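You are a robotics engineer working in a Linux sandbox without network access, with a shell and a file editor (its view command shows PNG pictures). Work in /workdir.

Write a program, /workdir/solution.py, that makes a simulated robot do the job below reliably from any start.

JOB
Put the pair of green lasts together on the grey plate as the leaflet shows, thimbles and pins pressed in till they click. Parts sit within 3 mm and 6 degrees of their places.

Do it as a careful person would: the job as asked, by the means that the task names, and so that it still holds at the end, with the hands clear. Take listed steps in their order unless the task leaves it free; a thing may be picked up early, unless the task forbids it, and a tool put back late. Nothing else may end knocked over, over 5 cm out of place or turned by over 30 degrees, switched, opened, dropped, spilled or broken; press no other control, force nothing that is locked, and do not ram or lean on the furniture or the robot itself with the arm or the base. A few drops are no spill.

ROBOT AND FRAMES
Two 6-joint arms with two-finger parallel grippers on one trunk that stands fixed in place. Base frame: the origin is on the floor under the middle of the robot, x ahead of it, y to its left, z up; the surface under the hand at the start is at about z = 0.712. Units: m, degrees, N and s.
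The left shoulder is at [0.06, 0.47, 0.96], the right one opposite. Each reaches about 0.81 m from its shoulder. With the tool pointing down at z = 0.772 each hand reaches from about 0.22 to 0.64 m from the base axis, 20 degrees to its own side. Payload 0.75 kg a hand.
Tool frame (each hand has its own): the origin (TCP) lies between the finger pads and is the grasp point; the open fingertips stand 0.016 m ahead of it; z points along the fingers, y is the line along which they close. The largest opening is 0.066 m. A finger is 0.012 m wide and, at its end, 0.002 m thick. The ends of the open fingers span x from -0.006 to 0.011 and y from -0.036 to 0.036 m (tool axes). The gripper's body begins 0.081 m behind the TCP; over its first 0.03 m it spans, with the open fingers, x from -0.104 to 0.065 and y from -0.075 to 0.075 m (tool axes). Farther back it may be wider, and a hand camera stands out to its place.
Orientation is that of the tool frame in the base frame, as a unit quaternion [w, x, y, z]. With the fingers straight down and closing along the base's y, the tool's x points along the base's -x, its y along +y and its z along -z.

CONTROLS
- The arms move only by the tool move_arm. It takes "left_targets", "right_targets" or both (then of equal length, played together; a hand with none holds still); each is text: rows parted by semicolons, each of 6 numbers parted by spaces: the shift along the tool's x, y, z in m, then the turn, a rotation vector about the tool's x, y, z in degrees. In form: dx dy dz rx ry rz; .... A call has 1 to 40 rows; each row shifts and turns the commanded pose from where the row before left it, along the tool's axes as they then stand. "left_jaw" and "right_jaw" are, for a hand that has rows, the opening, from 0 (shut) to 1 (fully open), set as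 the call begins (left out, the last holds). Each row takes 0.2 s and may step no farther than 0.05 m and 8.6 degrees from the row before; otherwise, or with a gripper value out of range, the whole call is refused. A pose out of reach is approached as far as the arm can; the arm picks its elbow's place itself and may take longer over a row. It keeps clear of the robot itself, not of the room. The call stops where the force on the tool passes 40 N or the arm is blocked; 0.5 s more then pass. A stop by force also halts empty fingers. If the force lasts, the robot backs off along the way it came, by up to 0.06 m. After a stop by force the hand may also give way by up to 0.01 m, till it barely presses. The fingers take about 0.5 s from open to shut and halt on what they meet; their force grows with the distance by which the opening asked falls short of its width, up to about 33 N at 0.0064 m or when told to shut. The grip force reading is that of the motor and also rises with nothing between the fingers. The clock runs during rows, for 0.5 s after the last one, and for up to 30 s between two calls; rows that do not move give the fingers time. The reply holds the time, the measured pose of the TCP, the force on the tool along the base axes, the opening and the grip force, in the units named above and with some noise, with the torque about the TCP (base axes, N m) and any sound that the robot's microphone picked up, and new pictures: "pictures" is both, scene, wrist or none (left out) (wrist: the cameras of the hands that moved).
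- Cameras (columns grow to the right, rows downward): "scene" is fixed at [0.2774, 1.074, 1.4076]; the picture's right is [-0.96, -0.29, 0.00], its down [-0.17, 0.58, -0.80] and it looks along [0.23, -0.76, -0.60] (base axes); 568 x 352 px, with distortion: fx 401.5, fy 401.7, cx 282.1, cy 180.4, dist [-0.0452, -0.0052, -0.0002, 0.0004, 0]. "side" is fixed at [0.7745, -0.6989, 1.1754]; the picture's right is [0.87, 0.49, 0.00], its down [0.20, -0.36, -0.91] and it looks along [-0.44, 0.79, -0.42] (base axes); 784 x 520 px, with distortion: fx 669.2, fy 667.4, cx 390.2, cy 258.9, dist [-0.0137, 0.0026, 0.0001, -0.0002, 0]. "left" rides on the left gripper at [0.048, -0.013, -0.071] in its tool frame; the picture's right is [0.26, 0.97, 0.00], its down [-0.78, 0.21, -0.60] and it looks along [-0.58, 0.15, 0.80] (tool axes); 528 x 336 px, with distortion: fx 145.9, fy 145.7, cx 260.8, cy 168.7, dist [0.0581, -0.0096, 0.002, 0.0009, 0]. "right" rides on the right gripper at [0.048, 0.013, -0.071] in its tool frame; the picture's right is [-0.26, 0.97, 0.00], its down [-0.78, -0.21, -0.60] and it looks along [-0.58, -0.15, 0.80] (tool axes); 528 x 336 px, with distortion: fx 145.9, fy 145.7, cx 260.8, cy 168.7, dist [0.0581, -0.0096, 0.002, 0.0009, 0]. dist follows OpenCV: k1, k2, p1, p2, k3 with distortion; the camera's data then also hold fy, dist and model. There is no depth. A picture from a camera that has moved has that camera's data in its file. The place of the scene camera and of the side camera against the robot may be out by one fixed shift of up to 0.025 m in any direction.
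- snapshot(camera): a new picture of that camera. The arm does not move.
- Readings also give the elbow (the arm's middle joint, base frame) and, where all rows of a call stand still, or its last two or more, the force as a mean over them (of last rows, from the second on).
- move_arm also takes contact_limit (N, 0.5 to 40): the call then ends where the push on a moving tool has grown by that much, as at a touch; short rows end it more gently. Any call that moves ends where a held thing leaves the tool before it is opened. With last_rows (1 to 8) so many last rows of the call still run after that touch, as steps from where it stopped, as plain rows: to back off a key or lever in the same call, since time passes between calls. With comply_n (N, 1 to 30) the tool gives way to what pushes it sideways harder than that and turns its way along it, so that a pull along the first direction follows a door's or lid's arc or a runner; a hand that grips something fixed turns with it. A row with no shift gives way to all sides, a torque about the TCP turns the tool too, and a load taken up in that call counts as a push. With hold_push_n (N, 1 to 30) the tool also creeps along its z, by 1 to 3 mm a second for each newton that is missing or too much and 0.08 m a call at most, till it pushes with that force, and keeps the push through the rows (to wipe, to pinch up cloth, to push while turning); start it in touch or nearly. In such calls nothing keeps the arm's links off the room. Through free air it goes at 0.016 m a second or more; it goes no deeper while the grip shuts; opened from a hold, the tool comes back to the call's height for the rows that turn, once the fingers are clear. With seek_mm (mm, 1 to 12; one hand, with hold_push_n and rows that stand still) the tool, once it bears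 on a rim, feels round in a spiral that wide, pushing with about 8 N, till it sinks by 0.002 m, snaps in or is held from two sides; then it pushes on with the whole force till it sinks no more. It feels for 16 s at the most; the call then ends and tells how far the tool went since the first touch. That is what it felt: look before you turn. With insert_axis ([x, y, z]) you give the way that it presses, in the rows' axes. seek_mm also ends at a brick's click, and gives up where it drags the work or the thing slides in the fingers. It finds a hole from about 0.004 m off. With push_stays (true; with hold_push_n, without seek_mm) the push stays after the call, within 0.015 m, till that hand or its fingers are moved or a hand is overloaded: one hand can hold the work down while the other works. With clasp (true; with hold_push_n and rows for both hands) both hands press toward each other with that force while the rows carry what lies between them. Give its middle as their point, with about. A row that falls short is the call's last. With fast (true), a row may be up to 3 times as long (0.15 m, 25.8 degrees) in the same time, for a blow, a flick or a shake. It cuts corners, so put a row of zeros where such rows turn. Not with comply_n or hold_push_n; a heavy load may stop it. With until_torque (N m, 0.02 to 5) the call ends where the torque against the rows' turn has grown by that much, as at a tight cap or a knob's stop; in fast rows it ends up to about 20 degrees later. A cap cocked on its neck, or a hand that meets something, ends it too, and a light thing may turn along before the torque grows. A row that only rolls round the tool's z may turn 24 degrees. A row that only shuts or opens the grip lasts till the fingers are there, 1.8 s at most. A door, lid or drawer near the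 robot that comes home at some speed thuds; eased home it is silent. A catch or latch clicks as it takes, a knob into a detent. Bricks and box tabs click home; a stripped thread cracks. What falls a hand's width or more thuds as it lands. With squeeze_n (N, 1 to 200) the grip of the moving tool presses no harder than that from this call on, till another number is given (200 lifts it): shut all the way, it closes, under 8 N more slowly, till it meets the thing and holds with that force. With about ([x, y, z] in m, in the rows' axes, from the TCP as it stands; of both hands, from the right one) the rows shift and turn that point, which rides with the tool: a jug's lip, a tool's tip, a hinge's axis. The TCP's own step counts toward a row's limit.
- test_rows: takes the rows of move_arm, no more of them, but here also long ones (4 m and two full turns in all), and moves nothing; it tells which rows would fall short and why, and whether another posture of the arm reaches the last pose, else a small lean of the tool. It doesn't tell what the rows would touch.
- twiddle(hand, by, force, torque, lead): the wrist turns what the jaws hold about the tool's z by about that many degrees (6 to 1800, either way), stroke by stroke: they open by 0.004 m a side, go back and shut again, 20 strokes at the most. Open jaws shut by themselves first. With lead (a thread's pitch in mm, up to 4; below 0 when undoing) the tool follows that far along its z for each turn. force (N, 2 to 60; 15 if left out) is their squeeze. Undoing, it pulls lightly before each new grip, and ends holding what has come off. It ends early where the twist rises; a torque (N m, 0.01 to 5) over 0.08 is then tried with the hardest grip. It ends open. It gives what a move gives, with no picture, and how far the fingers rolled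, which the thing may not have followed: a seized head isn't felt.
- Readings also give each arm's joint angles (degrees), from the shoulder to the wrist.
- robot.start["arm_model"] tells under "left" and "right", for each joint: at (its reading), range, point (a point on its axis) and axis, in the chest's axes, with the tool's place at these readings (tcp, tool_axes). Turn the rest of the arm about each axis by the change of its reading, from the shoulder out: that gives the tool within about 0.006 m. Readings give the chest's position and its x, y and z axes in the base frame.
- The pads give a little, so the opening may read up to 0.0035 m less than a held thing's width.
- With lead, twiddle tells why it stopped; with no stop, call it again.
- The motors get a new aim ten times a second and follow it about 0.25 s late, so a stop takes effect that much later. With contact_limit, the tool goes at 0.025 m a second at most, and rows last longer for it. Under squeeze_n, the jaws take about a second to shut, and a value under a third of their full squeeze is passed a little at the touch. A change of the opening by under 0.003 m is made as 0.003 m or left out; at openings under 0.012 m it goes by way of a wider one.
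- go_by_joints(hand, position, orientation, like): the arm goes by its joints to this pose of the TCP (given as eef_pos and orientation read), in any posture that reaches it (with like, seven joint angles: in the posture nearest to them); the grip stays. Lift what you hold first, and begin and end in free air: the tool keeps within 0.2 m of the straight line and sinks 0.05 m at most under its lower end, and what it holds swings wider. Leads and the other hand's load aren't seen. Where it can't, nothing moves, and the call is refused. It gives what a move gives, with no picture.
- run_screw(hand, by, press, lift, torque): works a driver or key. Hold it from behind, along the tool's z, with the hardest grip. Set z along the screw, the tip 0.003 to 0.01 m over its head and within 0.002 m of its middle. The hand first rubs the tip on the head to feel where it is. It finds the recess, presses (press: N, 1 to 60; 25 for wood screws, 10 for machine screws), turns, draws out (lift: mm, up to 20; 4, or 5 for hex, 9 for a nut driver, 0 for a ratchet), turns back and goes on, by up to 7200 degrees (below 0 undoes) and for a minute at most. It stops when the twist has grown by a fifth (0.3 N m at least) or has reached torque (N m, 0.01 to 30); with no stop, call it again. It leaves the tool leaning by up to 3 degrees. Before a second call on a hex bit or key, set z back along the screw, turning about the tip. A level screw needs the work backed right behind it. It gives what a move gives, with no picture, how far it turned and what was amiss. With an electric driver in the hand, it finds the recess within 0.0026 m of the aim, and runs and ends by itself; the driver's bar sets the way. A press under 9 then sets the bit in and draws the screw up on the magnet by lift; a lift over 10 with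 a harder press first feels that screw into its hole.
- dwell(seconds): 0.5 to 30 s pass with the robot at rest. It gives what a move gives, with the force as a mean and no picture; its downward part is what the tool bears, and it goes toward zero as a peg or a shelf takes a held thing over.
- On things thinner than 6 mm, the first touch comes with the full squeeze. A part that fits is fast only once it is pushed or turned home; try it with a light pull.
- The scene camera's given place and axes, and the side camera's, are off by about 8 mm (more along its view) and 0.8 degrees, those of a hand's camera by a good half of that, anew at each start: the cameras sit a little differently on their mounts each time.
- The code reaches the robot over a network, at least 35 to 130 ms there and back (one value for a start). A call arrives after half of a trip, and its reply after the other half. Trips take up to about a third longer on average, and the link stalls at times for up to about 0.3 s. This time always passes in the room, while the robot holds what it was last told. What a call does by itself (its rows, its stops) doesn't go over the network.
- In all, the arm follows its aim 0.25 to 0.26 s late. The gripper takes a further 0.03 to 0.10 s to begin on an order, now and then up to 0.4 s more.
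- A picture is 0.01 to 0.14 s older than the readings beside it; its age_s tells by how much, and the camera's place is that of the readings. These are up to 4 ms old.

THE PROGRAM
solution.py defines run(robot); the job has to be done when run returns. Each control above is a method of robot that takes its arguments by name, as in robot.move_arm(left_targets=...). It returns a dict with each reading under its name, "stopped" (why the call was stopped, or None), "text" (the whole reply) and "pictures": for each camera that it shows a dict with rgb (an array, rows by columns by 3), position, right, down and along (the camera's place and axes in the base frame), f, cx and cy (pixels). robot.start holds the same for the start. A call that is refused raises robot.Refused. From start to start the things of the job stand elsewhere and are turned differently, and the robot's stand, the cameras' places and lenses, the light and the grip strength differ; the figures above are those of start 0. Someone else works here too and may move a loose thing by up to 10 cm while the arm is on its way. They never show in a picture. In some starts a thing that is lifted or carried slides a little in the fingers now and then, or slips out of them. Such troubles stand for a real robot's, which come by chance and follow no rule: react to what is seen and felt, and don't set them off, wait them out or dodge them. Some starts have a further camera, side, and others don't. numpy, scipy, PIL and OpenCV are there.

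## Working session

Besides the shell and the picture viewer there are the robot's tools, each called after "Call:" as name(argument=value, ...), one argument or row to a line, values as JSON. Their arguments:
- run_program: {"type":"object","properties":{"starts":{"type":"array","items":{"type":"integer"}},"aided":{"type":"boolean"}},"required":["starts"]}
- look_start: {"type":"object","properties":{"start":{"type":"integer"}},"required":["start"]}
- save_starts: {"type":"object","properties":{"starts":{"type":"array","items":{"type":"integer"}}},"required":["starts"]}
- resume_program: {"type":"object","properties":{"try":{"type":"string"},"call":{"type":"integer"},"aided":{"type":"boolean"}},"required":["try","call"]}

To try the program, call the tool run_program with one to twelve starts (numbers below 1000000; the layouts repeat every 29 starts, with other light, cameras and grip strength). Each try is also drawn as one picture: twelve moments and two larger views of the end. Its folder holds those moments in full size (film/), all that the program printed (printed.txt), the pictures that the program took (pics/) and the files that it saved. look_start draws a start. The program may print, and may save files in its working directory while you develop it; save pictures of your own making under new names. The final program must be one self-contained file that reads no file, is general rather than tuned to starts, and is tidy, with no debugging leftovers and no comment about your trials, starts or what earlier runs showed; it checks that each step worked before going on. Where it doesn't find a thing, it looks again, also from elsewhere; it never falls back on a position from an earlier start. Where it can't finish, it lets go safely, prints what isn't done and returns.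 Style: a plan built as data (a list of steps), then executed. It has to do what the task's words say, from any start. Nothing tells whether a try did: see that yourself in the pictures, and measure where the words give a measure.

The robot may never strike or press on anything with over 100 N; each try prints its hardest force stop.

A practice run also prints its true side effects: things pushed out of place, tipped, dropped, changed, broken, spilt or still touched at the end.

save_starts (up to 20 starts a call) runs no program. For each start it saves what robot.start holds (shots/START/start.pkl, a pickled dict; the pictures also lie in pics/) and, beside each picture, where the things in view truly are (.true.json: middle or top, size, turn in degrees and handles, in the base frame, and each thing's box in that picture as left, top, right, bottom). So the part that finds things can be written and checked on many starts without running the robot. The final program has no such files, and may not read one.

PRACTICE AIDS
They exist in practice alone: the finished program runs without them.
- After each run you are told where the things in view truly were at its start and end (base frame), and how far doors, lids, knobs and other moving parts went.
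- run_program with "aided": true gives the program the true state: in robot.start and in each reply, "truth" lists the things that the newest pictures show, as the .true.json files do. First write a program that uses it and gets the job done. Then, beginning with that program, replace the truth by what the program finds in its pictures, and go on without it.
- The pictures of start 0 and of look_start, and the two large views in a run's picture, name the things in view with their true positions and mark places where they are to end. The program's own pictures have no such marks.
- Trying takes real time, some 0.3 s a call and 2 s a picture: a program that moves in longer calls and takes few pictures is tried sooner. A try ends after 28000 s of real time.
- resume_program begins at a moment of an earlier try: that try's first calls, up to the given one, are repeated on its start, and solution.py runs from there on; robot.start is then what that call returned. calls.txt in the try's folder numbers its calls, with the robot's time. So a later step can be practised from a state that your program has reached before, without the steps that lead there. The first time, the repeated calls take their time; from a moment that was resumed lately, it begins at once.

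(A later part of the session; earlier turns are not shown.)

View /workdir/runs/054_start255/film.png

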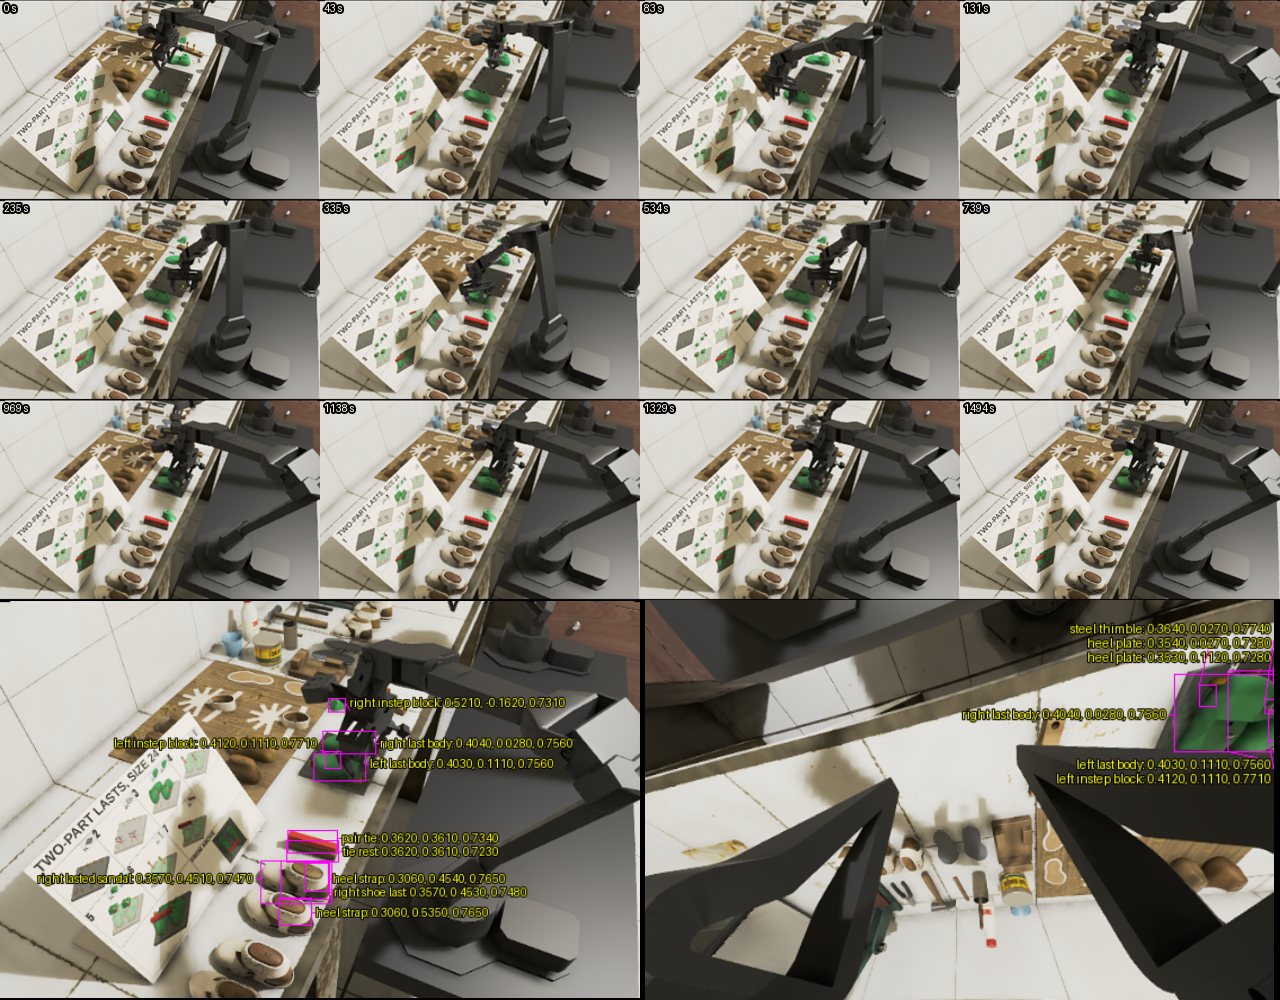

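View /workdir/runs/054_start257/film.png

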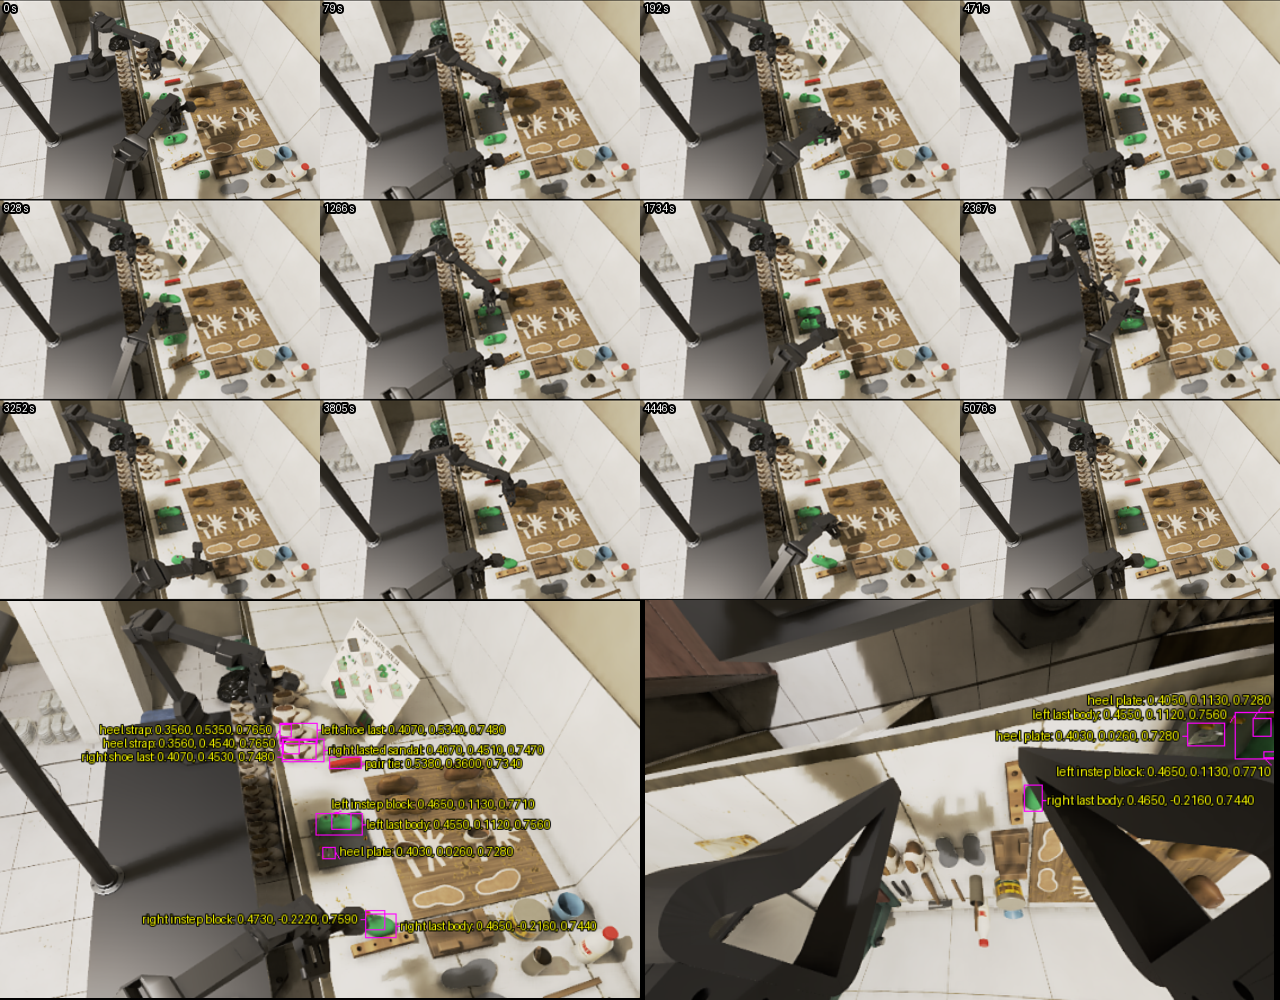

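```bash
cd /workdir; cat src/20_models.py src/50_things.py src/70_plan.py
```

```text
# ---------------------------------------------------------------- shapes of the parts, in mm

# Level sections of the left last: height, back, front, four sine and three cosine terms of its side.
LAST_SECTIONS = [
    (0, -66.0, 70.0, 24.5, 1.9, 2.9, -3.0, 0.3, -3.3, -3.2),
    (7, -72.3, 72.4, 27.2, 2.9, 3.1, -3.2, 0.3, -3.5, -3.4),
    (14, -73.2, 71.1, 27.5, 3.3, 3.0, -2.3, 0.0, -3.9, -3.3),
    (21, -72.7, 63.6, 26.8, 2.7, 3.1, -2.1, 0.5, -2.9, -2.7),
    (27, -71.3, 49.6, 26.4, 1.4, 3.1, -1.0, 1.0, -1.4, -1.7),
    (32.5, -70.0, 37.1, 26.0, 0.4, 2.9, -0.1, 1.1, -0.3, -0.8),
    (39, -67.3, 24.9, 23.8, -0.1, 2.3, 0.2, 1.0, -0.1, -0.1),
    (47, -64.0, 14.8, 19.5, -0.2, 2.0, 0.1, 1.0, -0.1, -0.1),
    (55, -61.2, 8.8, 16.7, -0.2, 1.9, 0.0, 1.0, 0.0, -0.2),
    (63.2, -57.1, 3.1, 13.4, 0.1, 1.2, 0.1, 1.1, -0.1, 0.0)]
CUT, STEP, CROWN = -22.74, 32.5, 63.2
BORE, PIN_HOLE, DOWEL = (-41.0, 1.3), (-10.05, 1.3), (8.26, -4.84)
PLATE_TOP, POCKET_FLOOR, RACK_HOLES = 12.26, 9.6, (-66.6, -22.2, 22.2, 66.6)
PEGS = [(-69.87, 25.03), (-69.87, 61.42), (72.7, 18.5), (70.04, 56.1)]
# Sections of a finger: depth along the tool, its extent in x, and its extent in y beyond the jaw.
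FINGER_SECTIONS = np.array([(-68, -31, 31, 8.0, 54), (-57, -29, 30, 7.3, 50), (-50, -24.6, 22.9, 6.61, 27),
                            (-12, -10.94, 14.71, 2.84, 14.26), (16.45, -0.77, 8.92, 0.15, 2.12)])


def last_section(z, back, front, *terms):
    """A ring of 40 points, of which the first 23 lie ahead of the cut."""
    cut = np.arccos((2 * CUT - back - front) / (front - back))
    a = np.r_[np.linspace(-cut, cut, 22, endpoint=False), np.linspace(cut, 2 * np.pi - cut, 18, endpoint=False)]
    side = np.c_[np.sin(np.outer(a, [1, 2, 3, 4])), np.cos(np.outer(a, [0, 1, 2]))] @ terms
    return np.c_[(back + front) / 2 + (front - back) / 2 * np.cos(a), side, np.full(40, z)]


def body_mesh():
    rings = np.array([last_section(*section) for section in LAST_SECTIONS])
    heel = rings[5:].copy()
    heel[0] += (heel[1] - heel[0]) * 0.01
    heel[:, :23] = np.linspace(heel[:, 0], heel[:, 22], 23, axis=1)
    return (loft(np.r_[rings[:6], heel], "green") + rim(circle(6.05, CROWN, BORE), "dark") + rim(circle(3.3, STEP, PIN_HOLE), "dark")
            + lathe([(2.6, STEP), (2.6, STEP + 5.5), (1.6, STEP + 6.5)], "bare", DOWEL, 10))


def block_mesh():
    rings = [last_section(*section)[:23] for section in LAST_SECTIONS[5:]]
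    return (loft(rings, "green") + rim(circle(3.55, CROWN, PIN_HOLE), "dark")).moved(pose((0, 0, -STEP * MM)))


def heel_mesh():
    a = np.linspace(90, 270, 19) * DEG
    c = np.cos(a)
    edge = np.c_[15.87 + 32.01 * c, np.sin(a) * (20.07 - 2.73 * c + 4.4 * c ** 2 - 1.84 * c ** 4)]
    studs = [lathe([(2.32, 2.2), (2.32, 11.7), (1.4, 13.1)], "any", (-0.15, y), 10) for y in (-10.23, 10.23)]
    return joined([loft([np.c_[edge, np.full(19, z)] for z in (0, 2.2)], "any")] + studs)


def thimble_mesh():
    return lathe([(3.8, -16), (5.65, -13.5), (5.65, 13), (7.8, 13), (7.8, 16)], "any") + rim(circle(3.45, 16), "dark")


def pin_mesh():
    return lathe([(1.3, -44), (2.5, -42), (2.5, 0), (6.15, 0), (6.15, 13), (4.5, 15)], "brass", n=12)


def tie_mesh():
    pegs = [lathe([(1.5, -22), (2.7, -20), (2.7, 0)], "any", (x, 0), 10) for x in (-43.3, 43.3)]
    return joined([box(53.5, 7.75, 14, "red")] + pegs)


def rack_mesh():
    return joined([box(85.5, 14.6, 21.7, "brass")] + [rim(circle(6.55, 21.7, (x, 0)), "dark") for x in (-66.6, 66.6)])


def plate_mesh(border):
    """The plate; its border serves to find it, but is too like its shadow to measure by."""
    pegs = joined([lathe([(3.89, PLATE_TOP), (3.89, 25.94), (2.09, 30)], "brass", at, 10) for at in PEGS])
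    slab = box(88, 90, PLATE_TOP, "dark") if border else box(88, 90, POCKET_FLOOR, "dark").plain()
    return slab + pegs + pegs.mirrored()


def finger_rings(opening, levels):
    """Sections of the finger on the tool's +y side at the given depths."""
    x0, x1, y0, y1 = (np.interp(levels, FINGER_SECTIONS[:, 0], column) for column in FINGER_SECTIONS.T[1:])
    half = opening / MM / 2
    return np.array([oblong(*section) for section in zip(x0, x1, y0 + half, y1 + half, levels)])


# ---------------------------------------------------------------- the things of the job

DOWN = about("y", 180)


def at(x=0.0, y=0.0, z=0.0, yaw=0.0):
    """A level pose given in mm."""
    return flat(x * MM, y * MM, yaw, z * MM)


def lying(height, pitch, roll=0):
    return pose((0, 0, height * MM), about("y", pitch) @ about("x", roll))


def centred(frame):
    """A pose as it stands over the bench, brought to the origin."""
    return shifted(frame, -np.r_[frame[:2, 3], TABLE])


class Kind:
    """A shape, with the pose in which it `lies` on the bench, `stands` in its rack, or `topples` to in a fall.

    It looks the same in so many `turns` about its z, and nearly so in so many `flips` about the vertical.
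    """

    def __init__(self, mesh, lies=at(), stands=None, topples=(), turns=1, flips=2, grey=False):
        self.mesh, self.lies, self.stands, self.topples, self.flips, self.grey = mesh, lies, stands, topples, flips, grey
        self.middle = (mesh.points.min(0) + mesh.points.max(0)) / 2
        self.radius = np.linalg.norm(mesh.points - self.middle, axis=1).max()
        self.spins = [at(yaw=360 * k / turns) for k in range(turns)]

    def aligned(self, frame, like):
        """A pose turned about its z toward another, as far as that makes no difference."""
        yaw, pitch = heading((inverse(frame) @ like)[:3, 0]), 360 / len(self.spins)
        return frame @ at(yaw=yaw if len(self.spins) > 2 else round(yaw / pitch) * pitch)

    def levelled(self, frame):
        """The exact pose of resting on the bench or in its rack, if the given one is close to that."""
        rests = [flat(*frame[:2, 3], heading(frame[:, 0 if rest[2, 2] > 0.5 else 2])) @ rest
                 for rest in (self.lies, self.stands) if rest is not None]
        return next((rest for rest in rests if abs(rest - frame)[2, 3] < 5 * MM and angle(rest[:3, 2], frame[:3, 2]) < 8), frame)

    def righting(self, frame):
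        """The tilt at which a thing is set down: what lay upside down is turned only so far that it falls the right way."""
        if frame[2, 2] > -0.6:
            return np.eye(4)
        tilt = turn(unit(np.cross(frame[2, :3], UP)) * 66 * DEG)
        hinge = self.mesh.points[(self.mesh.points @ tilt[2]).argmin()]
        return pose(hinge - tilt @ hinge + UP * 2 * MM, tilt)

    def lookalikes(self, frame):
        """The poses of a resting thing that are easily taken for the given one."""
        middle = pose(carry(frame, self.middle))
        return [middle @ at(yaw=360 * k / self.flips) @ inverse(middle) @ frame for k in range(self.flips)]


PLATE = Kind(plate_mesh(border=False))
HEEL = Kind(heel_mesh(), topples=[lying(11.3, 37, 180), lying(11.5, -37, 180)], flips=4, grey=True)
BODY = {"left": Kind(body_mesh(), topples=[lying(31.5, -3, -100), lying(27, -4, 96)]),
        "right": Kind(body_mesh().mirrored(), topples=[lying(31.5, -3, 100), lying(27, -4, -96)])}
BLOCK = {"left": Kind(block_mesh()), "right": Kind(block_mesh().mirrored())}
GREEN = (*BODY.values(), *BLOCK.values())
THIMBLE = Kind(thimble_mesh(), lying(6.7, 85.3), turns=36, grey=True)
PIN = Kind(pin_mesh(), lying(6.1, 85), at(z=47.5), turns=24, flips=1)
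TIE = Kind(tie_mesh(), None, at(z=26), turns=2, flips=1)
RACK = Kind(rack_mesh(), turns=2, flips=1)
REST = Kind(box(55, 13, 22, "brass").plain(), turns=2, flips=1)


class Thing:
    """A thing on the bench or in a hand; while held, its pose counts in the tool's frame."""

    def __init__(self, belief, name, kind):
        self.name, self.kind = name, kind
        self.pose = Estimate(belief, np.eye(4), spread(1, 1))
        self.known = self.checked = self.measured = self.seated = self.fallen = False
        self.holder, self.origin, self.nudge = None, None, np.zeros(2)

    @property
    def frame(self):
        return self.holder.tool @ self.pose.value if self.holder else self.pose.value

    @property
    def middle(self):
        return carry(self.frame, self.kind.middle)

    @property
    def points(self):
        return carry(self.frame, self.kind.mesh.points)

    @property
    def stands(self):
        """Whether it is upright with its pegs in holes."""
        return self.kind.stands is not None and self.frame[2, 2] > 0.9

    @property
    def leeway(self):
        """How far it may be from a guessed resting pose."""
        return loose_doubt(3, 10) + spread([5, 5, 2.5], 5) * self.fallen

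    @property
    def rests(self):
        """The poses in which it may lie. What has fallen may have toppled, and may be on the plate."""
        poses = [at(z=height) @ rest for height in (0, PLATE_TOP) for rest in (self.kind.lies, *self.kind.topples) if rest is not None]
        return poses if self.fallen else poses[:1]

    def put(self, frame, doubt):
        self.pose.reset(frame, doubt)
        self.known, self.holder = True, None

    def attach(self, arm):
        back = np.kron(np.eye(2), arm.tool[:3, :3].T)
        terms = [(self.pose, back)] + [(estimate, -back @ effect) for estimate, effect in arm.effects(self.frame[:3, 3])]
        self.pose.recast(inverse(arm.tool) @ self.frame, terms)
        self.holder, arm.held, self.seated, self.fallen = arm, self, False, False

    def detach(self):
        arm = self.holder
        self.pose.recast(self.frame, [(self.pose, np.kron(np.eye(2), arm.tool[:3, :3]))] + arm.effects(self.frame[:3, 3]))
        self.holder = arm.held = None


def loose_doubt(mm, degrees):
    """The doubt of a thing that may have slid and turned on what it stands on."""
    return spread([mm, mm, 0.1], [0.1, 0.1, degrees])


# ---------------------------------------------------------------- free space

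# The robot's stand is a slab that overhangs the bench.
SLAB_FRONT, SLAB_BOTTOM, SLAB_TOP = 0.18, 0.79, 0.836
CLUTTER_HEIGHT, STRAY = 0.07, 0.1


def overhung(points, bottom=0.0, margin=0.014):
    """How far those of some points that are above `bottom` reach under the slab, or into it."""
    beside = (points[:, 2] > bottom) & (points[:, 2] < SLAB_TOP + 5 * MM)
    return max(SLAB_FRONT + margin - points[beside, 0].min(initial=1), 0)


class Terrain:
    """The heights of everything on the bench, widened by various margins.

    The slab, and the clutter that is feared beyond the things that were seen, count in the two widest maps only.
    A further map holds all the places to which loose things may have strayed unseen.
    """

    LOW, CELL, SHAPE = np.array([0.0, -0.9]), 2 * MM, (450, 900)

    def __init__(self, things, cleared, floor, unseen):
        heights = np.full(self.SHAPE, floor, np.float32)
        self.strays = np.full(self.SHAPE, TABLE + unseen, np.float32)
        for thing in things:
            faces = thing.points[thing.kind.mesh.faces[thing.kind.mesh.solid]]
            tops, layer = faces[..., 2].max(1), np.zeros_like(heights)
            for k in np.argsort(tops):
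                cv2.fillConvexPoly(layer, self.cells(faces[k])[:, ::-1].copy(), float(tops[k]))
            heights = np.maximum(heights, layer)
            if thing.kind is not PLATE and not thing.seated:
                cv2.circle(layer, self.cells(thing.middle)[::-1].tolist(), int((STRAY + thing.kind.radius) / self.CELL), tops.max(), -1)
                self.strays = np.maximum(self.strays, layer)
        clutter = TABLE + np.clip(1.5 * (self.outside(np.r_[cleared, cleared * [0, 1, 1]]) - 0.025), 0, CLUTTER_HEIGHT)
        feared = np.maximum(heights, clutter)
        feared[:int(SLAB_FRONT / self.CELL) + 1] = SLAB_TOP
        self.near, self.close, self.wide, self.far = (cv2.dilate(layer, cv2.getStructuringElement(cv2.MORPH_ELLIPSE, (n, n)))
                                                      for layer, n in ((heights, 3), (heights, 5), (feared, 11), (feared, 25)))

    def outside(self, points):
        """How far each cell lies outside the hull of some points."""
        cells = np.ones(self.SHAPE, np.uint8)
        if len(points):
            cv2.fillConvexPoly(cells, cv2.convexHull(self.cells(points)[:, ::-1].copy()), 0)
        return np.minimum(cv2.distanceTransform(cells, cv2.DIST_L2, 3), 500) * self.CELL

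    def cells(self, points):
        return np.clip(((points[..., :2] - self.LOW) / self.CELL).round(), 0, np.array(self.SHAPE) - 1).astype(np.int32)

    def height(self, points):
        return self.near[tuple(self.cells(points).T)]

    def gaps(self, points, heights):
        """How far each point is above one of the height maps."""
        return points[:, 2] - heights[tuple(self.cells(points).T)]

    def climb(self, points):
        """How far a set of points has to rise to travel safely."""
        return max(0.022 - self.gaps(points, self.far).min(), 0.015 - self.gaps(points, self.strays).min(), 0)


# ---------------------------------------------------------------- seats and grasps

class Seat:
    """Where a part belongs, and how it goes in; all heights count from its final place, in mm.

    It first meets its seat with the point `tip` at the height `entry`, is pushed in with up to `force`, and is
    let go at the height `release`. Till it is near its entry it keeps `aside` of its place. It counts as fitted
    within `limits` at its point `datum`: sideways and upward in mm, tilted and turned in degrees.
    A part that is let go at a `tilt` falls flat by itself.
    """

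    def __init__(self, bases, local, limits=None, tip=(0, 0, 0), entry=0.0, release=0.0, force=5.0, aside=(0, 0, 0), datum=(0, 0, 0),
                 tilt=np.eye(4)):
        self.bases, self.local, self.limits, self.force, self.tilt = bases, local @ tilt, limits, force, tilt
        self.entry, self.release = entry * MM, release * MM
        self.tip, self.aside, self.datum = np.array([tip, aside, datum]) * MM

    def frame(self, bench):
        frames = [bench.things[name].frame for name in self.bases] or [np.eye(4)]
        if len(frames) == 2:
            left, right = (frame[:3, 3] for frame in frames)
            frames = [pose((left + right) / 2, about("z", heading(left - right)))]
        return frames[0] @ self.local

    def error(self, bench, thing, point=np.zeros(3)):
        """The step from a point of a thing to the nearest of the poses in which it sits."""
        return step_to(thing.frame @ pose(point), thing.kind.aligned(self.frame(bench), thing.frame) @ pose(point))


SEATS = {"tie": Seat(["left thimble", "right thimble"], at(z=16), (3, 3, 3, 5), (0, 0, -22), entry=22, force=10)}
for hand, sense in SIGN.items():
    SEATS.update({
        f"{hand} heel plate": Seat(["plate"], at(-50.4, 43.3 * sense, POCKET_FLOOR), (4, 4, 12, 10), entry=2.7),
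        f"{hand} body": Seat(["plate"], at(0, 42 * sense, PLATE_TOP), (2.6, 2.5, 2.4, 4), (-25, 0, 0), entry=11, force=10),
        f"{hand} thimble": Seat([f"{hand} body"], at(BORE[0], BORE[1] * sense, CROWN - 13), (3.5, 27, 12, 180), (0, 0, -16),
                                entry=29, release=20.5),
        f"{hand} block": Seat([f"{hand} body"], at(0.2, 0, STEP), (2.8, 3, 8, 7), (DOWEL[0], DOWEL[1] * sense, 0),
                              entry=8.5, force=6, aside=(4, 0, 0), datum=(PIN_HOLE[0], PIN_HOLE[1] * sense, CROWN - STEP)),
        f"{hand} pin": Seat([f"{hand} block"], at(PIN_HOLE[0], PIN_HOLE[1] * sense, CROWN - STEP), (3.5, 38, 12, 180), (0, 0, -44),
                            entry=44, release=27, force=4.5)})
FLUSH = (2.2, 0.45, 3.6, 4.5)


class Grasp:
    """A way to hold a part: where the fingertips are on it, how wide it is there, and how the tool stands, in mm and degrees.

    With a positive pitch the camera rises. The part may turn by `play` out of the plane of the jaws.
    For a `low` grasp the fingertips go down till they touch what the part stands on.
    """

    def __init__(self, point, width, yaw, pitch, roll=0, cost=0.0, play=0.7, depth=0.0, spare=14, low=False, squeeze=200):
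        rotation = about("z", yaw) @ DOWN @ about("y", pitch) @ about("x", roll)
        self.pad = FINGERTIP - UP * depth * MM
        self.tool = pose(np.array(point) * MM - rotation @ self.pad, rotation)
        self.width, self.cost, self.play, self.low, self.squeeze = width * MM, cost, play, low, squeeze
        self.opening = min(self.width + spare * MM, WIDEST)
        self.hand = hand_points(self.opening)


def grasps(point, width, pitches, rolls=(0,), yaws=(0, 180), **more):
    """Grasps from both ends at all the leans given, the upright ones preferred."""
    return [Grasp(point, width, yaw, pitch, roll, abs(pitch) / 25 + abs(roll) / 6, **more)
            for yaw in yaws for pitch in pitches for roll in rolls]


def slanting_grasps(point, width):
    """Grasps of a lying round part; the cheap ones still serve when it stands."""
    costs = {55: 0, 62: 0.4, 47: 0.4, 70: 1.2, -55: 1.5, -65: 2} | dict.fromkeys((80, 90, 105, 120, 135, -80, -100, -120), 3)
    return [Grasp(point, width, 0, pitch, cost=cost + (depth < 2) * 1.5, depth=depth, spare=11)
            for depth in (2.2, 0.8) for pitch, cost in costs.items()]


def corner(yaw, pitch):
    """Where a leaning fingertip is lowest, in mm from its middle."""
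    edge = (about("z", yaw) @ DOWN @ about("y", pitch))[:, 0]
    return -4.85 * np.sign(edge[2]) * edge * np.r_[[min(abs(pitch) / 25, 1)] * 2, 1]


def block_grasps(sense):
    """A block is slippery and narrows upward, so the lower corners of the fingertips take it gently at its very foot."""
    return [Grasp([-16, 1.2 * sense, 0.8 + abs(roll) / 2] - corner(yaw, pitch), 45, yaw, pitch, roll, abs(pitch) / 20 + abs(roll) / 2,
                  play=4, spare=12, low=True, squeeze=13)
            for yaw, pitch, roll in itertools.product((0, 180), range(-40, 41, 5), (0, 3, -3))]


def crown_grasps(sense):
    """Grasps by which a body can be lifted out of a tight place, or set up again if it lies on its side."""
    return [Grasp((-43.5, 1.3 * sense, 52), 42, yaw, pitch, cost=7 + abs(pitch) / 50, play=4, depth=5, spare=16, squeeze=20)
            for yaw, pitch in itertools.product((90, 270), (0, 20, -20, 42, -42, 50, -50, 60, -60, -68, -75))]


def waist_grasps(sense):
    """Grasps of a body by its sole and its step, by which it can be moved while it lies on its side."""
    return [Grasp((-6, 1.3 * sense, STEP / 2), STEP, yaw, 0, roll, abs(yaw) % 180 / 25 + 7 / spare, play=3, depth=2, spare=spare)
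            for yaw, roll, spare in itertools.product((0, 9, -9, 180), (90, -90), (14, 7))]


def edge_grasps():
    """Grasps of a heel plate by its edges, from either end, by which it can be turned over."""
    return [Grasp((x, 0, -0.8), 40.6, 90 + 90 * end * np.sign(pitch), pitch, cost=12 / spare, play=4, spare=spare)
            for (end, x), pitch, spare in itertools.product(((1, 11), (-1, 0)), (96, 102, 107, -100, -106, -112, -118), (12, 7))]


def block_hooks(sense):
    """The corner of the shut fingertips in a block's pin hole, by which it can be drawn out of a tight place."""
    return [Grasp([PIN_HOLE[0], PIN_HOLE[1] * sense, CROWN - STEP - 1.5] - corner(yaw, pitch), 0, yaw, pitch, cost=40 / spare, spare=spare, low=True)
            for yaw, pitch, spare in itertools.product(range(0, 360, 15), (28, -28, 40, -40), (55, 25))]


LEANS = (0, 10, -10, 20, -20, 30, -30)
GRASPS = {
    HEEL: grasps((-0.15, 0, 5.2), 25.1, LEANS, play=4)
    + [Grasp((-0.15, y, 5.2 + abs(pitch) / 25), 4.6, yaw, pitch, cost=0.8 + abs(pitch) / 25, play=8)
       for y in (-10.2, 10.2) for yaw in range(0, 360, 45) for pitch in (0, 15, -15, 30, -30, -42)] + edge_grasps(),
    THIMBLE: slanting_grasps((0, 0, 0), 11.3)
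    + [Grasp((0, 0, 0), 32, 0, 0, roll, cost=2, play=4, depth=2.5, spare=12) for roll in (94.7, -94.7, 85.3, -85.3)],
    PIN: [Grasp((0, 0, 7), 12.3, 0, pitch, cost=abs(pitch + 20) / 25 + (pitch > 0) - 2, depth=3.5)
          for pitch in (0, -10, -20, -30, -40, -48, -55, 20, 35, 50)] + slanting_grasps((0, 0, 6), 12.3),
    TIE: grasps((0, 0, 7), 15.5, LEANS + (40, -40), (0, 6, -6), depth=3.5)}
for hand, sense in SIGN.items():
    GRASPS[BODY[hand]] = grasps((-10, 1.5 * sense, 15), 52, LEANS, (0, 6, -6, 12, -12), play=3, depth=2) + crown_grasps(sense)
    GRASPS[BLOCK[hand]] = block_grasps(sense)
# Ways to get a part to where one of its grasps can be used.
MAKESHIFTS = {BLOCK[hand]: block_hooks(sense) for hand, sense in SIGN.items()}
MAKESHIFTS |= {BODY[hand]: waist_grasps(sense) for hand, sense in SIGN.items()}
MAKESHIFTS[HEEL] = [Grasp((7, 0, 1.1), 40.6, yaw, pitch, cost=12 / spare, play=4, depth=2.5, spare=spare)
                    for yaw, pitch, spare in itertools.product((0, 180), range(120, 241, 10), (12, 6))]
PRESSES = {kind: [Grasp((0, 0, top), 0, 0, pitch, cost=abs(pitch) / 10, spare=opening) for pitch in LEANS]
           for kind, top, opening in ((THIMBLE, 16, 7), (PIN, 15, 0))}
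TUCKS = [grasps((0, 0, PLATE_TOP - POCKET_FLOOR + 0.5), 25, LEANS, yaws=(90, 270), spare=19),
         grasps((9.5, 0, PLATE_TOP - POCKET_FLOOR + 0.5), 33, LEANS, spare=19)]
BLOCKED = 100


def strain(side, tool, hand, terrain, rise):
    """How awkward a pose is for an arm: endless if it is out of reach, and over BLOCKED if the hand would touch something."""
    joints = joints_for(side, tool, 4)
    if joints is None or joints_for(side, shifted(tool, UP * rise), 0) is None:
        return np.inf
    points, tips = carry(tool, hand), hand[:, 2] > -0.005
    if overhung(points, SLAB_BOTTOM - 0.035, 5 * MM):
        return np.inf
    if overhung(points):
        points, tips = np.r_[points, points + AHEAD * overhung(points) + UP * 0.015], np.r_[tips, tips]
    clashes = (terrain.gaps(points[tips], terrain.near) < 0.5 * MM).sum() + (terrain.gaps(points[~tips], terrain.close) < 1.5 * MM).sum()
    if clashes:
        return BLOCKED + clashes
    crowding = np.interp(terrain.gaps(points[~tips], terrain.wide).min(), [-0.04, -0.005, 0.012], [5, 1.5, 0])
    limits = np.array([(50 - joints[2]) / 12, (34 - joints[4]) / 12, (abs(joints[5]) - 150) / 20])
    return crowding + np.maximum(limits, 0).sum() + abs(joints[5]) / 600 + abs(joints[2] - 90) / 120


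def stance(side, kind, frame, held, hand, terrain, rise=0.05):
    """The least strain in holding a thing at a pose, and the tool's pose that gives it."""
    tools = [frame @ spin @ held for spin in kind.spins]
    return min(((strain(side, tool, hand, terrain, rise), tool) for tool in tools), key=lambda pair: pair[0])


def ways(kind, frame, terrain, choices, rise=0.05):
    """The strain of each choice of arm and grasp that can hold a thing at a pose."""
    strains = {(side, grasp): stance(side, kind, frame, grasp.tool, grasp.hand, terrain, rise)[0] for side, grasp in choices}
    return {choice: value for choice, value in strains.items() if value < BLOCKED}


def cheapest(starts, ends):
    both = [(starts[choice] + ends[choice] + choice[1].cost, choice) for choice in starts if choice in ends]
    return min(both, key=lambda pair: pair[0], default=(np.inf, None))


def free_spots(bench, kind, rest, terrain, near):
    """Poses at which a thing can be set down between the other things, as far forward as any of them has lain; the nearest first."""
    outside = terrain.outside(np.r_[bench.cleared, np.minimum(bench.cleared, [bench.cleared[:, 0].min(), 9, 9])])
    places = itertools.product(*(np.arange(low, high, 0.025) for low, high in zip(*stretch(bench))))
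    for place, yaw in itertools.product(sorted(places, key=lambda place: np.linalg.norm(place - near)), range(0, 360, 30)):
        frame = flat(*place, yaw, TABLE - carry(rest, kind.mesh.points)[:, 2].min()) @ rest
        cells = tuple(terrain.cells(carry(frame, kind.mesh.points[::2])).T)
        if outside[cells].max() == 0 and terrain.wide[cells].max() < TABLE + MM:
            yield frame


def slides(thing, terrain):
    """Poses to which a thing can be drawn straight over the bench."""
    for length, toward in itertools.product((0.035, 0.06, 0.085), range(0, 360, 30)):
        path = [shifted(thing.frame, about("z", toward) @ AHEAD * part) for part in np.linspace(0, length, 6)]
        clashes = [(terrain.gaps(carry(frame, thing.kind.mesh.points), terrain.close) < -3 * MM).sum() for frame in path]
        if max(clashes) == clashes[0] and clashes[-1] == 0:
            yield path[-1]


def by_way_of(kind, terrain, starts, spots, tilt, ends, best):
    """The cost, choice and seat of a move to a spot from which a thing can be taken anew, if that beats the best so far."""
    for count, spot in enumerate(spots if starts else []):
        there, first = cheapest(starts, ways(kind, spot @ tilt, terrain, starts))
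        onward = cheapest(ways(kind, spot, terrain, ends), ends)[0] if first else np.inf
        if 2 + there / 2 + onward < best[0]:
            best = 2 + there / 2 + onward, first, Seat([], spot, tilt=tilt)
        if best[0] < 3.5 + count / 60:
            break
    return best


def choose(bench, thing, seat):
    """The arm, grasp and seat for a thing's next move: its own seat, or a spot on the way."""
    kind, terrain, goal = thing.kind, bench.terrain(without=thing), seat.frame(bench)
    choices, halfway = list(itertools.product(SIGN, GRASPS[kind])), (thing.frame[:2, 3] + 2 * goal[:2, 3]) / 3 - [0.05, 0]
    starts = ways(kind, thing.frame, terrain, choices)
    ends = ways(kind, shifted(goal, UP * seat.release), terrain, choices, seat.entry - seat.release + 0.02)
    best = *cheapest(starts, ends), seat
    if best[0] > 4 and kind.lies is not None:
        spots = free_spots(bench, kind, kind.lies, terrain, halfway)
        best = by_way_of(kind, terrain, starts, spots, kind.righting(thing.frame), ends, best)
    if best[1] is None:
        starts = ways(kind, thing.frame, terrain, itertools.product(SIGN, MAKESHIFTS.get(kind, [])))
        spots = slides(thing, terrain) if kind in BLOCK.values() else free_spots(bench, kind, centred(thing.frame), terrain, halfway)
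        best = by_way_of(kind, terrain, starts, spots, np.eye(4), {choice: ends.get(choice, 4) for choice in choices}, best)
    require(best[1], f"there is no way to move the {thing.name}")
    thing.cost = best[0]
    _, (side, grasp), seat = best
    return bench.arms[side], grasp, seat


def choose_touch(bench, thing, frame, touches):
    """The arm, the way and the tool's pose for touching a thing at a pose."""
    terrain = bench.terrain(without=thing)
    strains = ways(thing.kind, frame, terrain, itertools.product(SIGN, touches), 0.04)
    require(strains, f"no hand can get at the {thing.name}")
    side, touch = min(strains, key=lambda choice: strains[choice] + 2 * choice[1].cost)
    return bench.arms[side], touch, stance(side, thing.kind, frame, touch.tool, touch.hand, terrain, 0.04)[1]
```

```bash
cd /workdir; cat src/80_work.py src/90_run.py
```

```text
# ---------------------------------------------------------------- picking and placing

# Where a part is tried, in mm from where its seat is seen, till it goes in.
TRIALS = [(0, 0), (0, 0), (0, 0), (1.2, 0), (-1.2, 0), (0, 1.2), (0, -1.2)]
HOVER = 4 * MM


def sees(bench, arm, thing, leeway=None, worth=0.0):
    fit = bench.look(arm, thing, leeway)[1]
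    return fit is not None and fit.sound and fit.worth > worth


def about_pads(arm, mm, degrees):
    """The doubt of a held thing that may slide and turn about the place where the fingers touch it."""
    carried = lever(arm.held.pose.value[:3, 3] - arm.grasp.pad)
    return carried @ spread(mm, degrees) @ carried.T


def grips(arm):
    return max(arm.grasp.width - 7 * MM, 1.2 * MM) < arm.opening < arm.grasp.width + 4 * MM


def watch(bench, arm):
    """Makes sure that the held thing is still in the fingers, and learns how it may have slid."""
    play = arm.grasp.play + 1
    for eye in (eye for eye in (arm, bench.other(arm)) if not eye.parked):
        for scale in (1, 2.5):
            if sees(bench, eye, arm.held, about_pads(arm, [3 * scale, 0.5, 3 * scale], [play, 8 * scale, play])):
                break
        require(grips(arm), f"the {arm.held.name} has left the fingers")


def confirm(bench, arm, thing):
    """Makes sure that a thing lies under the fingers, and the way round it was thought to."""
    view, fit = bench.look(arm, thing, loose_doubt(3, 6))
    if fit is None or fit.worth < 0.6:
        mark, frame = likeliest([bench.around(view, thing)], thing.kind, [(0, thing.frame)])
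        if mark > 0.58 and np.linalg.norm(step_to(thing.frame, frame)[3:]) > 1:
            thing.put(frame, loose_doubt(2, 3))
            thing.measured, fit = True, None
    require(fit is not None and fit.sound, f"the {thing.name} does not lie as it seemed to")


def reach(bench, arm, thing, grasp):
    """Brings the fingers to where they are to hold a thing."""
    kind, held, terrain = thing.kind, inverse(grasp.tool), bench.terrain(without=thing)
    planned = stance(arm.side, kind, thing.frame, grasp.tool, grasp.hand, terrain)[1]

    def goal(height):
        return shifted(kind.aligned(thing.frame, planned @ held) @ grasp.tool, UP * height)

    bench.travel(arm, goal(0.03), grasp.opening, descend=False)
    for height in (0.03, 5 * MM):
        require(sees(bench, arm, thing, loose_doubt(3, 6)), f"the {thing.name} is not where it was")
        arm.approach(goal(height), grasp.pad)
    confirm(bench, arm, thing)
    if not grasp.width:
        arm.grip(0)
    if grasp.low and (not grasp.width or terrain.gaps(carry(goal(0), grasp.hand), terrain.near).min() < 5 * MM):
        arm.settle(goal(3.5 * MM), grasp.pad, 0.9 * MM, 1.5 * MM, 4)
        arm.glide(goal(-4 * MM), grasp.pad, LIGHT_TOUCH)
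    else:
        arm.settle(goal(0), grasp.pad, 0.9 * MM, 0.8 * MM, 6)
    note("at grasp", arm, thing, arm.miss(goal(0), grasp.pad))


def take(bench, arm, thing, grasp):
    """Closes the fingers on a thing."""
    reach(bench, arm, thing, grasp)
    arm.grasp, thing.origin = grasp, thing.frame
    if grasp.low:
        arm.ease()
        note("eased", arm, thing)
    arm.grip(min(grasp.width + 3 * MM, grasp.opening))
    arm.grip(0, grasp.squeeze)
    require(grips(arm), f"the fingers have missed the {thing.name}")
    thing.pose.loosen(spread([1.5, 1.5, 0.3], [1, 1, 4]))
    thing.attach(arm)
    thing.pose.observe(thing.kind.aligned(inverse(grasp.tool), thing.pose.value),
                       about_pads(arm, [20, 35 * grasp.width + 0.1, 20], [grasp.play, 30, grasp.play]))


def pick(bench, arm, thing, grasp):
    """Takes a thing and lifts it clear."""
    stood = thing.stands
    take(bench, arm, thing, grasp)
    sees(bench, arm, thing)
    if stood:
        require(arm.glide(shifted(arm.tool, UP * 0.02), grasp.pad, 28, 0.03, 4 * MM) < 5 * MM, f"the {thing.name} is stuck")
    arm.rise(0.02)
    watch(bench, arm)
    note("lifted", arm, thing, step_to(thing.kind.aligned(inverse(grasp.tool), thing.pose.value), thing.pose.value))


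class Delivery:
    """The way of a held thing into a seat."""

    def __init__(self, bench, arm, seat):
        self.bench, self.arm, self.seat, self.thing = bench, arm, seat, arm.held
        self.depth, self.aside = seat.entry - seat.release, seat.aside
        frame, terrain = shifted(seat.frame(bench), UP * seat.release), bench.terrain()
        for held in (inverse(self.thing.pose.value), arm.grasp.tool):
            value, self.planned = stance(arm.side, self.thing.kind, frame, held, arm.grasp.hand, terrain, self.depth + 0.02)
            if value < BLOCKED:
                break

    @property
    def tip(self):
        return carry(self.thing.pose.value, self.seat.tip)

    def goal(self, height):
        frame = self.thing.kind.aligned(self.seat.frame(self.bench) @ pose(self.aside), self.planned @ self.thing.pose.value)
        return shifted(frame @ inverse(self.thing.pose.value), UP * height)

    def miss(self, height):
        return self.arm.miss(self.goal(height), self.tip)

    def askew(self):
        """Whether the thing has turned so far in the fingers that the hand has to come anew."""
        return np.linalg.norm(self.miss(0)[3:]) > 7 * DEG

    def come_near(self):
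        self.bench.travel(self.arm, self.goal(self.seat.entry + 0.012), descend=False)
        for height in (0.012, HOVER + 2 * MM):
            watch(self.bench, self.arm)
            if self.askew():
                return
            self.arm.approach(self.goal(self.seat.entry + height), self.tip)

    def line_up(self, aside):
        """Hovers over the seat till the pictures agree; tells whether it came to that."""
        self.aside, height = aside, self.seat.entry + HOVER
        for _ in range(4):
            watch(self.bench, self.arm)
            note("hover", self.arm, self.thing, self.miss(height))
            if self.askew():
                return False
            off = np.hypot(*self.miss(height)[:2])
            self.arm.settle(self.goal(height), self.tip, 0.7 * MM, 2 * MM, 6)
            if off < 2 * MM:
                break
        return True

    def lower(self):
        """Lowers the thing and tells whether it went in; if not, it is lifted off again."""
        self.arm.glide(self.goal(self.seat.release - 0.5 * MM), self.tip, self.seat.force, self.depth - 2 * MM)
        if self.seat.release:
            watch(self.bench, self.arm)
        miss = self.miss(self.seat.release)
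        note("down", self.arm, self.thing, miss)
        if not self.depth or -miss[2] < max(2.8 * MM, self.depth - 5.7 * MM) and np.hypot(*miss[:2]) < 4 * MM:
            return True
        self.arm.rise(max(miss[2] + self.depth + HOVER, HOVER))
        return False


def place(bench, arm, seat):
    """Brings the held thing into a seat and lets it go. The other hand's camera helps with pins and after a miss."""
    thing, way = arm.held, None
    for count, trial in enumerate(TRIALS):
        if way is None or way.askew():
            way = Delivery(bench, arm, seat)
            way.come_near()
            if way.askew():
                continue
        if count or thing.stands and thing.kind is PIN:
            bench.assist(arm, carry(thing.frame, seat.tip) + UP * 5 * MM)
        if way.line_up(np.r_[trial + thing.nudge, 0] * MM) and way.lower():
            thing.detach()
            thing.pose.value = thing.frame @ inverse(seat.tilt)
            arm.grip(min(arm.grasp.width + 8 * MM, arm.grasp.opening))
            return arm.rise(0.03)
    raise Setback(f"the {thing.name} does not go in")


def check_around(bench, thing, spot, attempt):
    """Looks up the other loose parts that may have strayed to a spot where a thing is to be set down."""
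    for other in bench.standing():
        loose = other is not thing and other.name in SEATS and not other.seated and not other.stands
        if loose and np.linalg.norm(other.middle - spot[:3, 3]) < STRAY + other.kind.radius + thing.kind.radius:
            locate(bench, other, attempt)


def drag(bench, arm, thing, hook, spot):
    """Draws a thing over the bench to a spot."""
    reach(bench, arm, thing, hook)
    with contextlib.suppress(Setback):
        arm.follow(line(arm.side, arm.angles, spot @ inverse(thing.frame) @ arm.tool, 0.008), push=arm.pressing(-3.5 * MM))
        arm.rise(5 * MM)
    note("dragged", arm, thing)
    thing.put(spot, loose_doubt(10, 20))
    thing.checked = False
    arm.grip(hook.opening)
    arm.rise(0.02)


def measure(bench, thing, ways):
    """Looks at a thing that was just let go over its seat, from where the hand is and then in the given ways."""
    arm, fall = bench.worker, min(SEATS[thing.name].error(bench, thing)[2], 0)
    thing.pose.loosen(spread([1, 1, 1 - fall / MM / 2], MM / thing.kind.radius / DEG))
    thing.pose.value = shifted(thing.frame, UP * fall * 0.7)
    for base in (bench.things[name] for name in SEATS[thing.name].bases):
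        base.pose.loosen(loose_doubt(0.8, 1.2) * (base.kind in BODY.values()))
    seen = [sees(bench, eye, thing, spread(3, 6)) for eye in (bench.other(arm), arm) if not eye.parked]
    for way in ways if any(seen) else CLOSE_VIEWS:
        if bench.aim_at(arm, thing.middle, 0.1 + thing.kind.radius, *way):
            seen.append(sees(bench, arm, thing, spread(3, 6), 0.56))
    note(f"measured {np.array(seen, int)}", arm, thing, SEATS[thing.name].error(bench, thing))
    require(any(seen[-2:]), f"the {thing.name} is not seen in its place")


def sits(bench, thing, limits, allowance=1.0):
    """Whether a thing is on its seat within limits: sideways and upward in mm, tilted and turned in degrees."""
    seat = SEATS[thing.name]
    error = seat.error(bench, thing, seat.datum)
    off = np.hypot(*error[:2]) / MM, -error[2] / MM, np.hypot(*error[3:5]) / DEG, abs(error[5]) / DEG
    return bool((np.array(off) < np.array(limits) * allowance).all())


def trust_seat(bench, thing):
    """Takes in that a thing stands level on its seat."""
    thing.pose.loosen(spread([0, 0, 0.5], [0.5, 0.5, 0]))
    thing.pose.observe(nudged(thing.frame, SEATS[thing.name].error(bench, thing)), spread([3, 3, 0.1], [0.1, 0.1, 3]))


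# ---------------------------------------------------------------- after a setback

def put_back(bench, arm):
    """Returns a thing that is still in the fingers to where it was taken from."""
    thing = arm.held
    if thing and grips(arm):
        racked = thing.kind.stands is not None and thing.origin[2, 2] > 0.9
        arm.rise(0.015)
        place(bench, arm, Seat([], thing.origin, tip=SEATS[thing.name].tip / MM, entry=18 * racked))


def open_hand(bench, arm):
    """Opens the fingers. What they held is reckoned to have dropped on its seat, on its old place, or between."""
    thing = arm.held
    if thing:
        thing.detach()
        below = shifted(thing.origin, (thing.frame - thing.origin)[:3, 3] * [1, 1, 0])
        near = [frame for frame in (thing.origin, SEATS[thing.name].frame(bench)) if np.hypot(*(frame - below)[:2, 3]) < 0.025]
        thing.put((near + [below])[0], loose_doubt(10, 20))
        thing.checked, thing.fallen = False, True
    if not arm.parked:
        arm.grip(np.clip(arm.opening + 8 * MM, 0.02, WIDEST))


def recover(bench):
    """Empties the working hand and takes both arms to their resting poses."""
    arm = bench.worker
    for remedy, subject in [(put_back, arm), (open_hand, arm)] + [(Bench.park, bench.other(arm)), (Bench.park, arm)] * 2:
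        try:
            remedy(bench, subject)
        except MISHAPS as setback:
            print(f"While recovering: {setback}")
            say(f"!!!! recovering: {setback}")


# ---------------------------------------------------------------- the steps of the job

def fit(bench, thing, attempt):
    """Moves a part to its seat, or to a spot from which it can be taken there. Tells whether it now sits."""
    seat, askew, thing.measured = SEATS[thing.name], thing.measured, False
    if not askew:
        locate(bench, thing, attempt)
    if askew or not sits(bench, thing, seat.limits, 1.5):
        arm, grasp, target = choose(bench, thing, seat)
        if target is not seat:
            check_around(bench, thing, target.local, attempt)
            arm, grasp, target = choose(bench, thing, seat)
        note(f"== {thing.name} cost {thing.cost:.1f} {'seat' if target is seat else 'relay'}", arm, thing)
        if grasp.width:
            pick(bench, arm, thing, grasp)
            place(bench, arm, target)
        else:
            drag(bench, arm, thing, grasp, target.local)
        if target is not seat:
            return False
    final, thing.fallen = thing.kind not in (HEEL, *PRESSES), True
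    measure(bench, thing, CLOSE_VIEWS * final)
    thing.seated = sits(bench, thing, seat.limits, 1.3 if attempt > 2 else 1)
    thing.measured = not thing.seated
    if thing.seated and final:
        trust_seat(bench, thing)
    return thing.seated


def tuck(bench, thing, attempt):
    """Draws the fingertips over the rim of a heel plate's pocket, both ways. Tells whether it is felt and seen to lie flush.

    If it stays on the rim, it is set in anew, a little toward its lower side.
    """
    if not thing.seated and not fit(bench, thing, attempt):
        return False
    seat, caught = SEATS[thing.name], False

    def goal(height):
        return shifted(seat.frame(bench) @ touch.tool, UP * height)

    for touches in TUCKS:
        try:
            arm, touch, _ = choose_touch(bench, thing, seat.frame(bench), touches)
        except Setback:
            continue
        bench.travel(arm, goal(0.02), touch.opening)
        thing.pose.loosen(spread(1, 3))
        bench.look(arm)
        arm.approach(goal(5 * MM), FINGERTIP)
        arm.settle(goal(4 * MM), FINGERTIP, MM, 1.5 * MM, 4)
        arm.glide(goal(-4 * MM), FINGERTIP, LIGHT_TOUCH)
        note("tuck", arm, thing, arm.miss(goal(0), FINGERTIP))
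        with contextlib.suppress(Setback):
            arm.grip(touch.width, squeeze=8)
        note("tucked", arm, thing, arm.miss(goal(0), FINGERTIP))
        caught = arm.opening > touch.width + 2.3 * MM
        if caught:
            arm.grip(arm.opening + 4 * MM)
        arm.rise(0.02)
    thing.seated = False
    measure(bench, thing, CLOSE_VIEWS)
    flush = (attempt > 2 or not caught) and sits(bench, thing, FLUSH, 1 + attempt // 2 * 0.23)
    thing.seated = flush or attempt % 2 == 0 and sits(bench, thing, seat.limits)
    thing.measured = not thing.seated
    thing.nudge = 0.7 * unit((inverse(seat.frame(bench)) @ thing.frame)[:2, 2])
    if flush:
        trust_seat(bench, thing)
    return flush


def press(bench, thing, attempt):
    """Pushes a thimble or a pin home with the fingertips. Tells whether it has clicked."""
    seat = SEATS[thing.name]
    if not thing.seated and not fit(bench, thing, attempt):
        return False
    arm, touch, tool = choose_touch(bench, thing, seat.frame(bench), PRESSES[thing.kind])

    def goal(height):
        top = shifted(thing.frame, UP * seat.error(bench, thing)[2]) @ touch.tool
        return pose(carry(top, FINGERTIP) - tool[:3, :3] @ FINGERTIP + UP * height, tool[:3, :3])

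    def proud():
        return max(-seat.error(bench, thing)[2], 0)

    bench.travel(arm, goal(proud() + 0.015), touch.opening)
    seen = sees(bench, arm, thing, spread([2, 2, 6], 4))
    arm.approach(goal(proud() + 4 * MM), FINGERTIP)
    thing.seated = sees(bench, arm, thing) or seen
    require(thing.seated, f"the {thing.name} is not in its hole")
    arm.settle(goal(proud() + 3 * MM), FINGERTIP, 0.7 * MM, 1.5 * MM, 5)
    snaps = arm.snaps
    note("press", arm, thing, arm.miss(goal(0), FINGERTIP))
    with contextlib.suppress(Setback):
        arm.glide(goal(-6 * MM), FINGERTIP, 30, 0.06, 3 * MM)
    note(f"pressed {arm.snaps - snaps}", arm, thing, arm.miss(goal(0), FINGERTIP))
    left = -arm.miss(goal(0), FINGERTIP)[2]
    thing.pose.loosen(spread([0.5, 0.5, 1], 1))
    thing.pose.value = shifted(thing.frame, UP * (np.clip(left, 0, proud()) - proud()))
    arm.rise(0.025)
    if arm.snaps > snaps:
        trust_seat(bench, thing)
        return True
    measure(bench, thing, CLOSE_VIEWS)
    return attempt > 1 and sits(bench, thing, (2.5, 1.2, 5, 180))


# ---------------------------------------------------------------- the job

PLAN = [
    (survey, "plate"),
    (fit, "left heel plate"), (tuck, "left heel plate"), (fit, "right heel plate"), (tuck, "right heel plate"),
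    (fit, "left body"), (fit, "right body"),
    (fit, "left thimble"), (press, "left thimble"), (fit, "right thimble"), (press, "right thimble"),
    (fit, "left block"), (fit, "right block"),
    (fit, "left pin"), (press, "left pin"), (fit, "right pin"), (press, "right pin"),
    (fit, "tie")]
ATTEMPTS, PATIENCE = 14, 5


def carry_out(bench, action, name):
    """Repeats a step till it is done, recovering from setbacks unless the same one keeps coming; tells whether it was."""
    complaints = []
    for attempt in range(ATTEMPTS):
        try:
            if action(bench, bench.things[name], attempt):
                return True
        except MISHAPS as setback:
            print(f"To {action.__name__} the {name}: {setback}")
            say(f"!!!! {setback}")
            recover(bench)
            complaints.append(str(setback))
            if complaints.count(complaints[-1]) == PATIENCE:
                break
    return False


def work(bench, steps):
    """Carries out steps in their order, and returns those that are left undone."""
    for count, step in enumerate(steps):
        if not carry_out(bench, *step):
            return steps[count:]
        save(bench, str(PLAN.index(step) + 1))
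    return []


def run(robot):
    bench = Bench(robot)
    undone = work(bench, PLAN)
    recover(bench)
    for action, name in undone:
        print(f"Not done: {action.__name__} the {name}")
    if not undone:
        print("Both lasts are put together and tied.")
```

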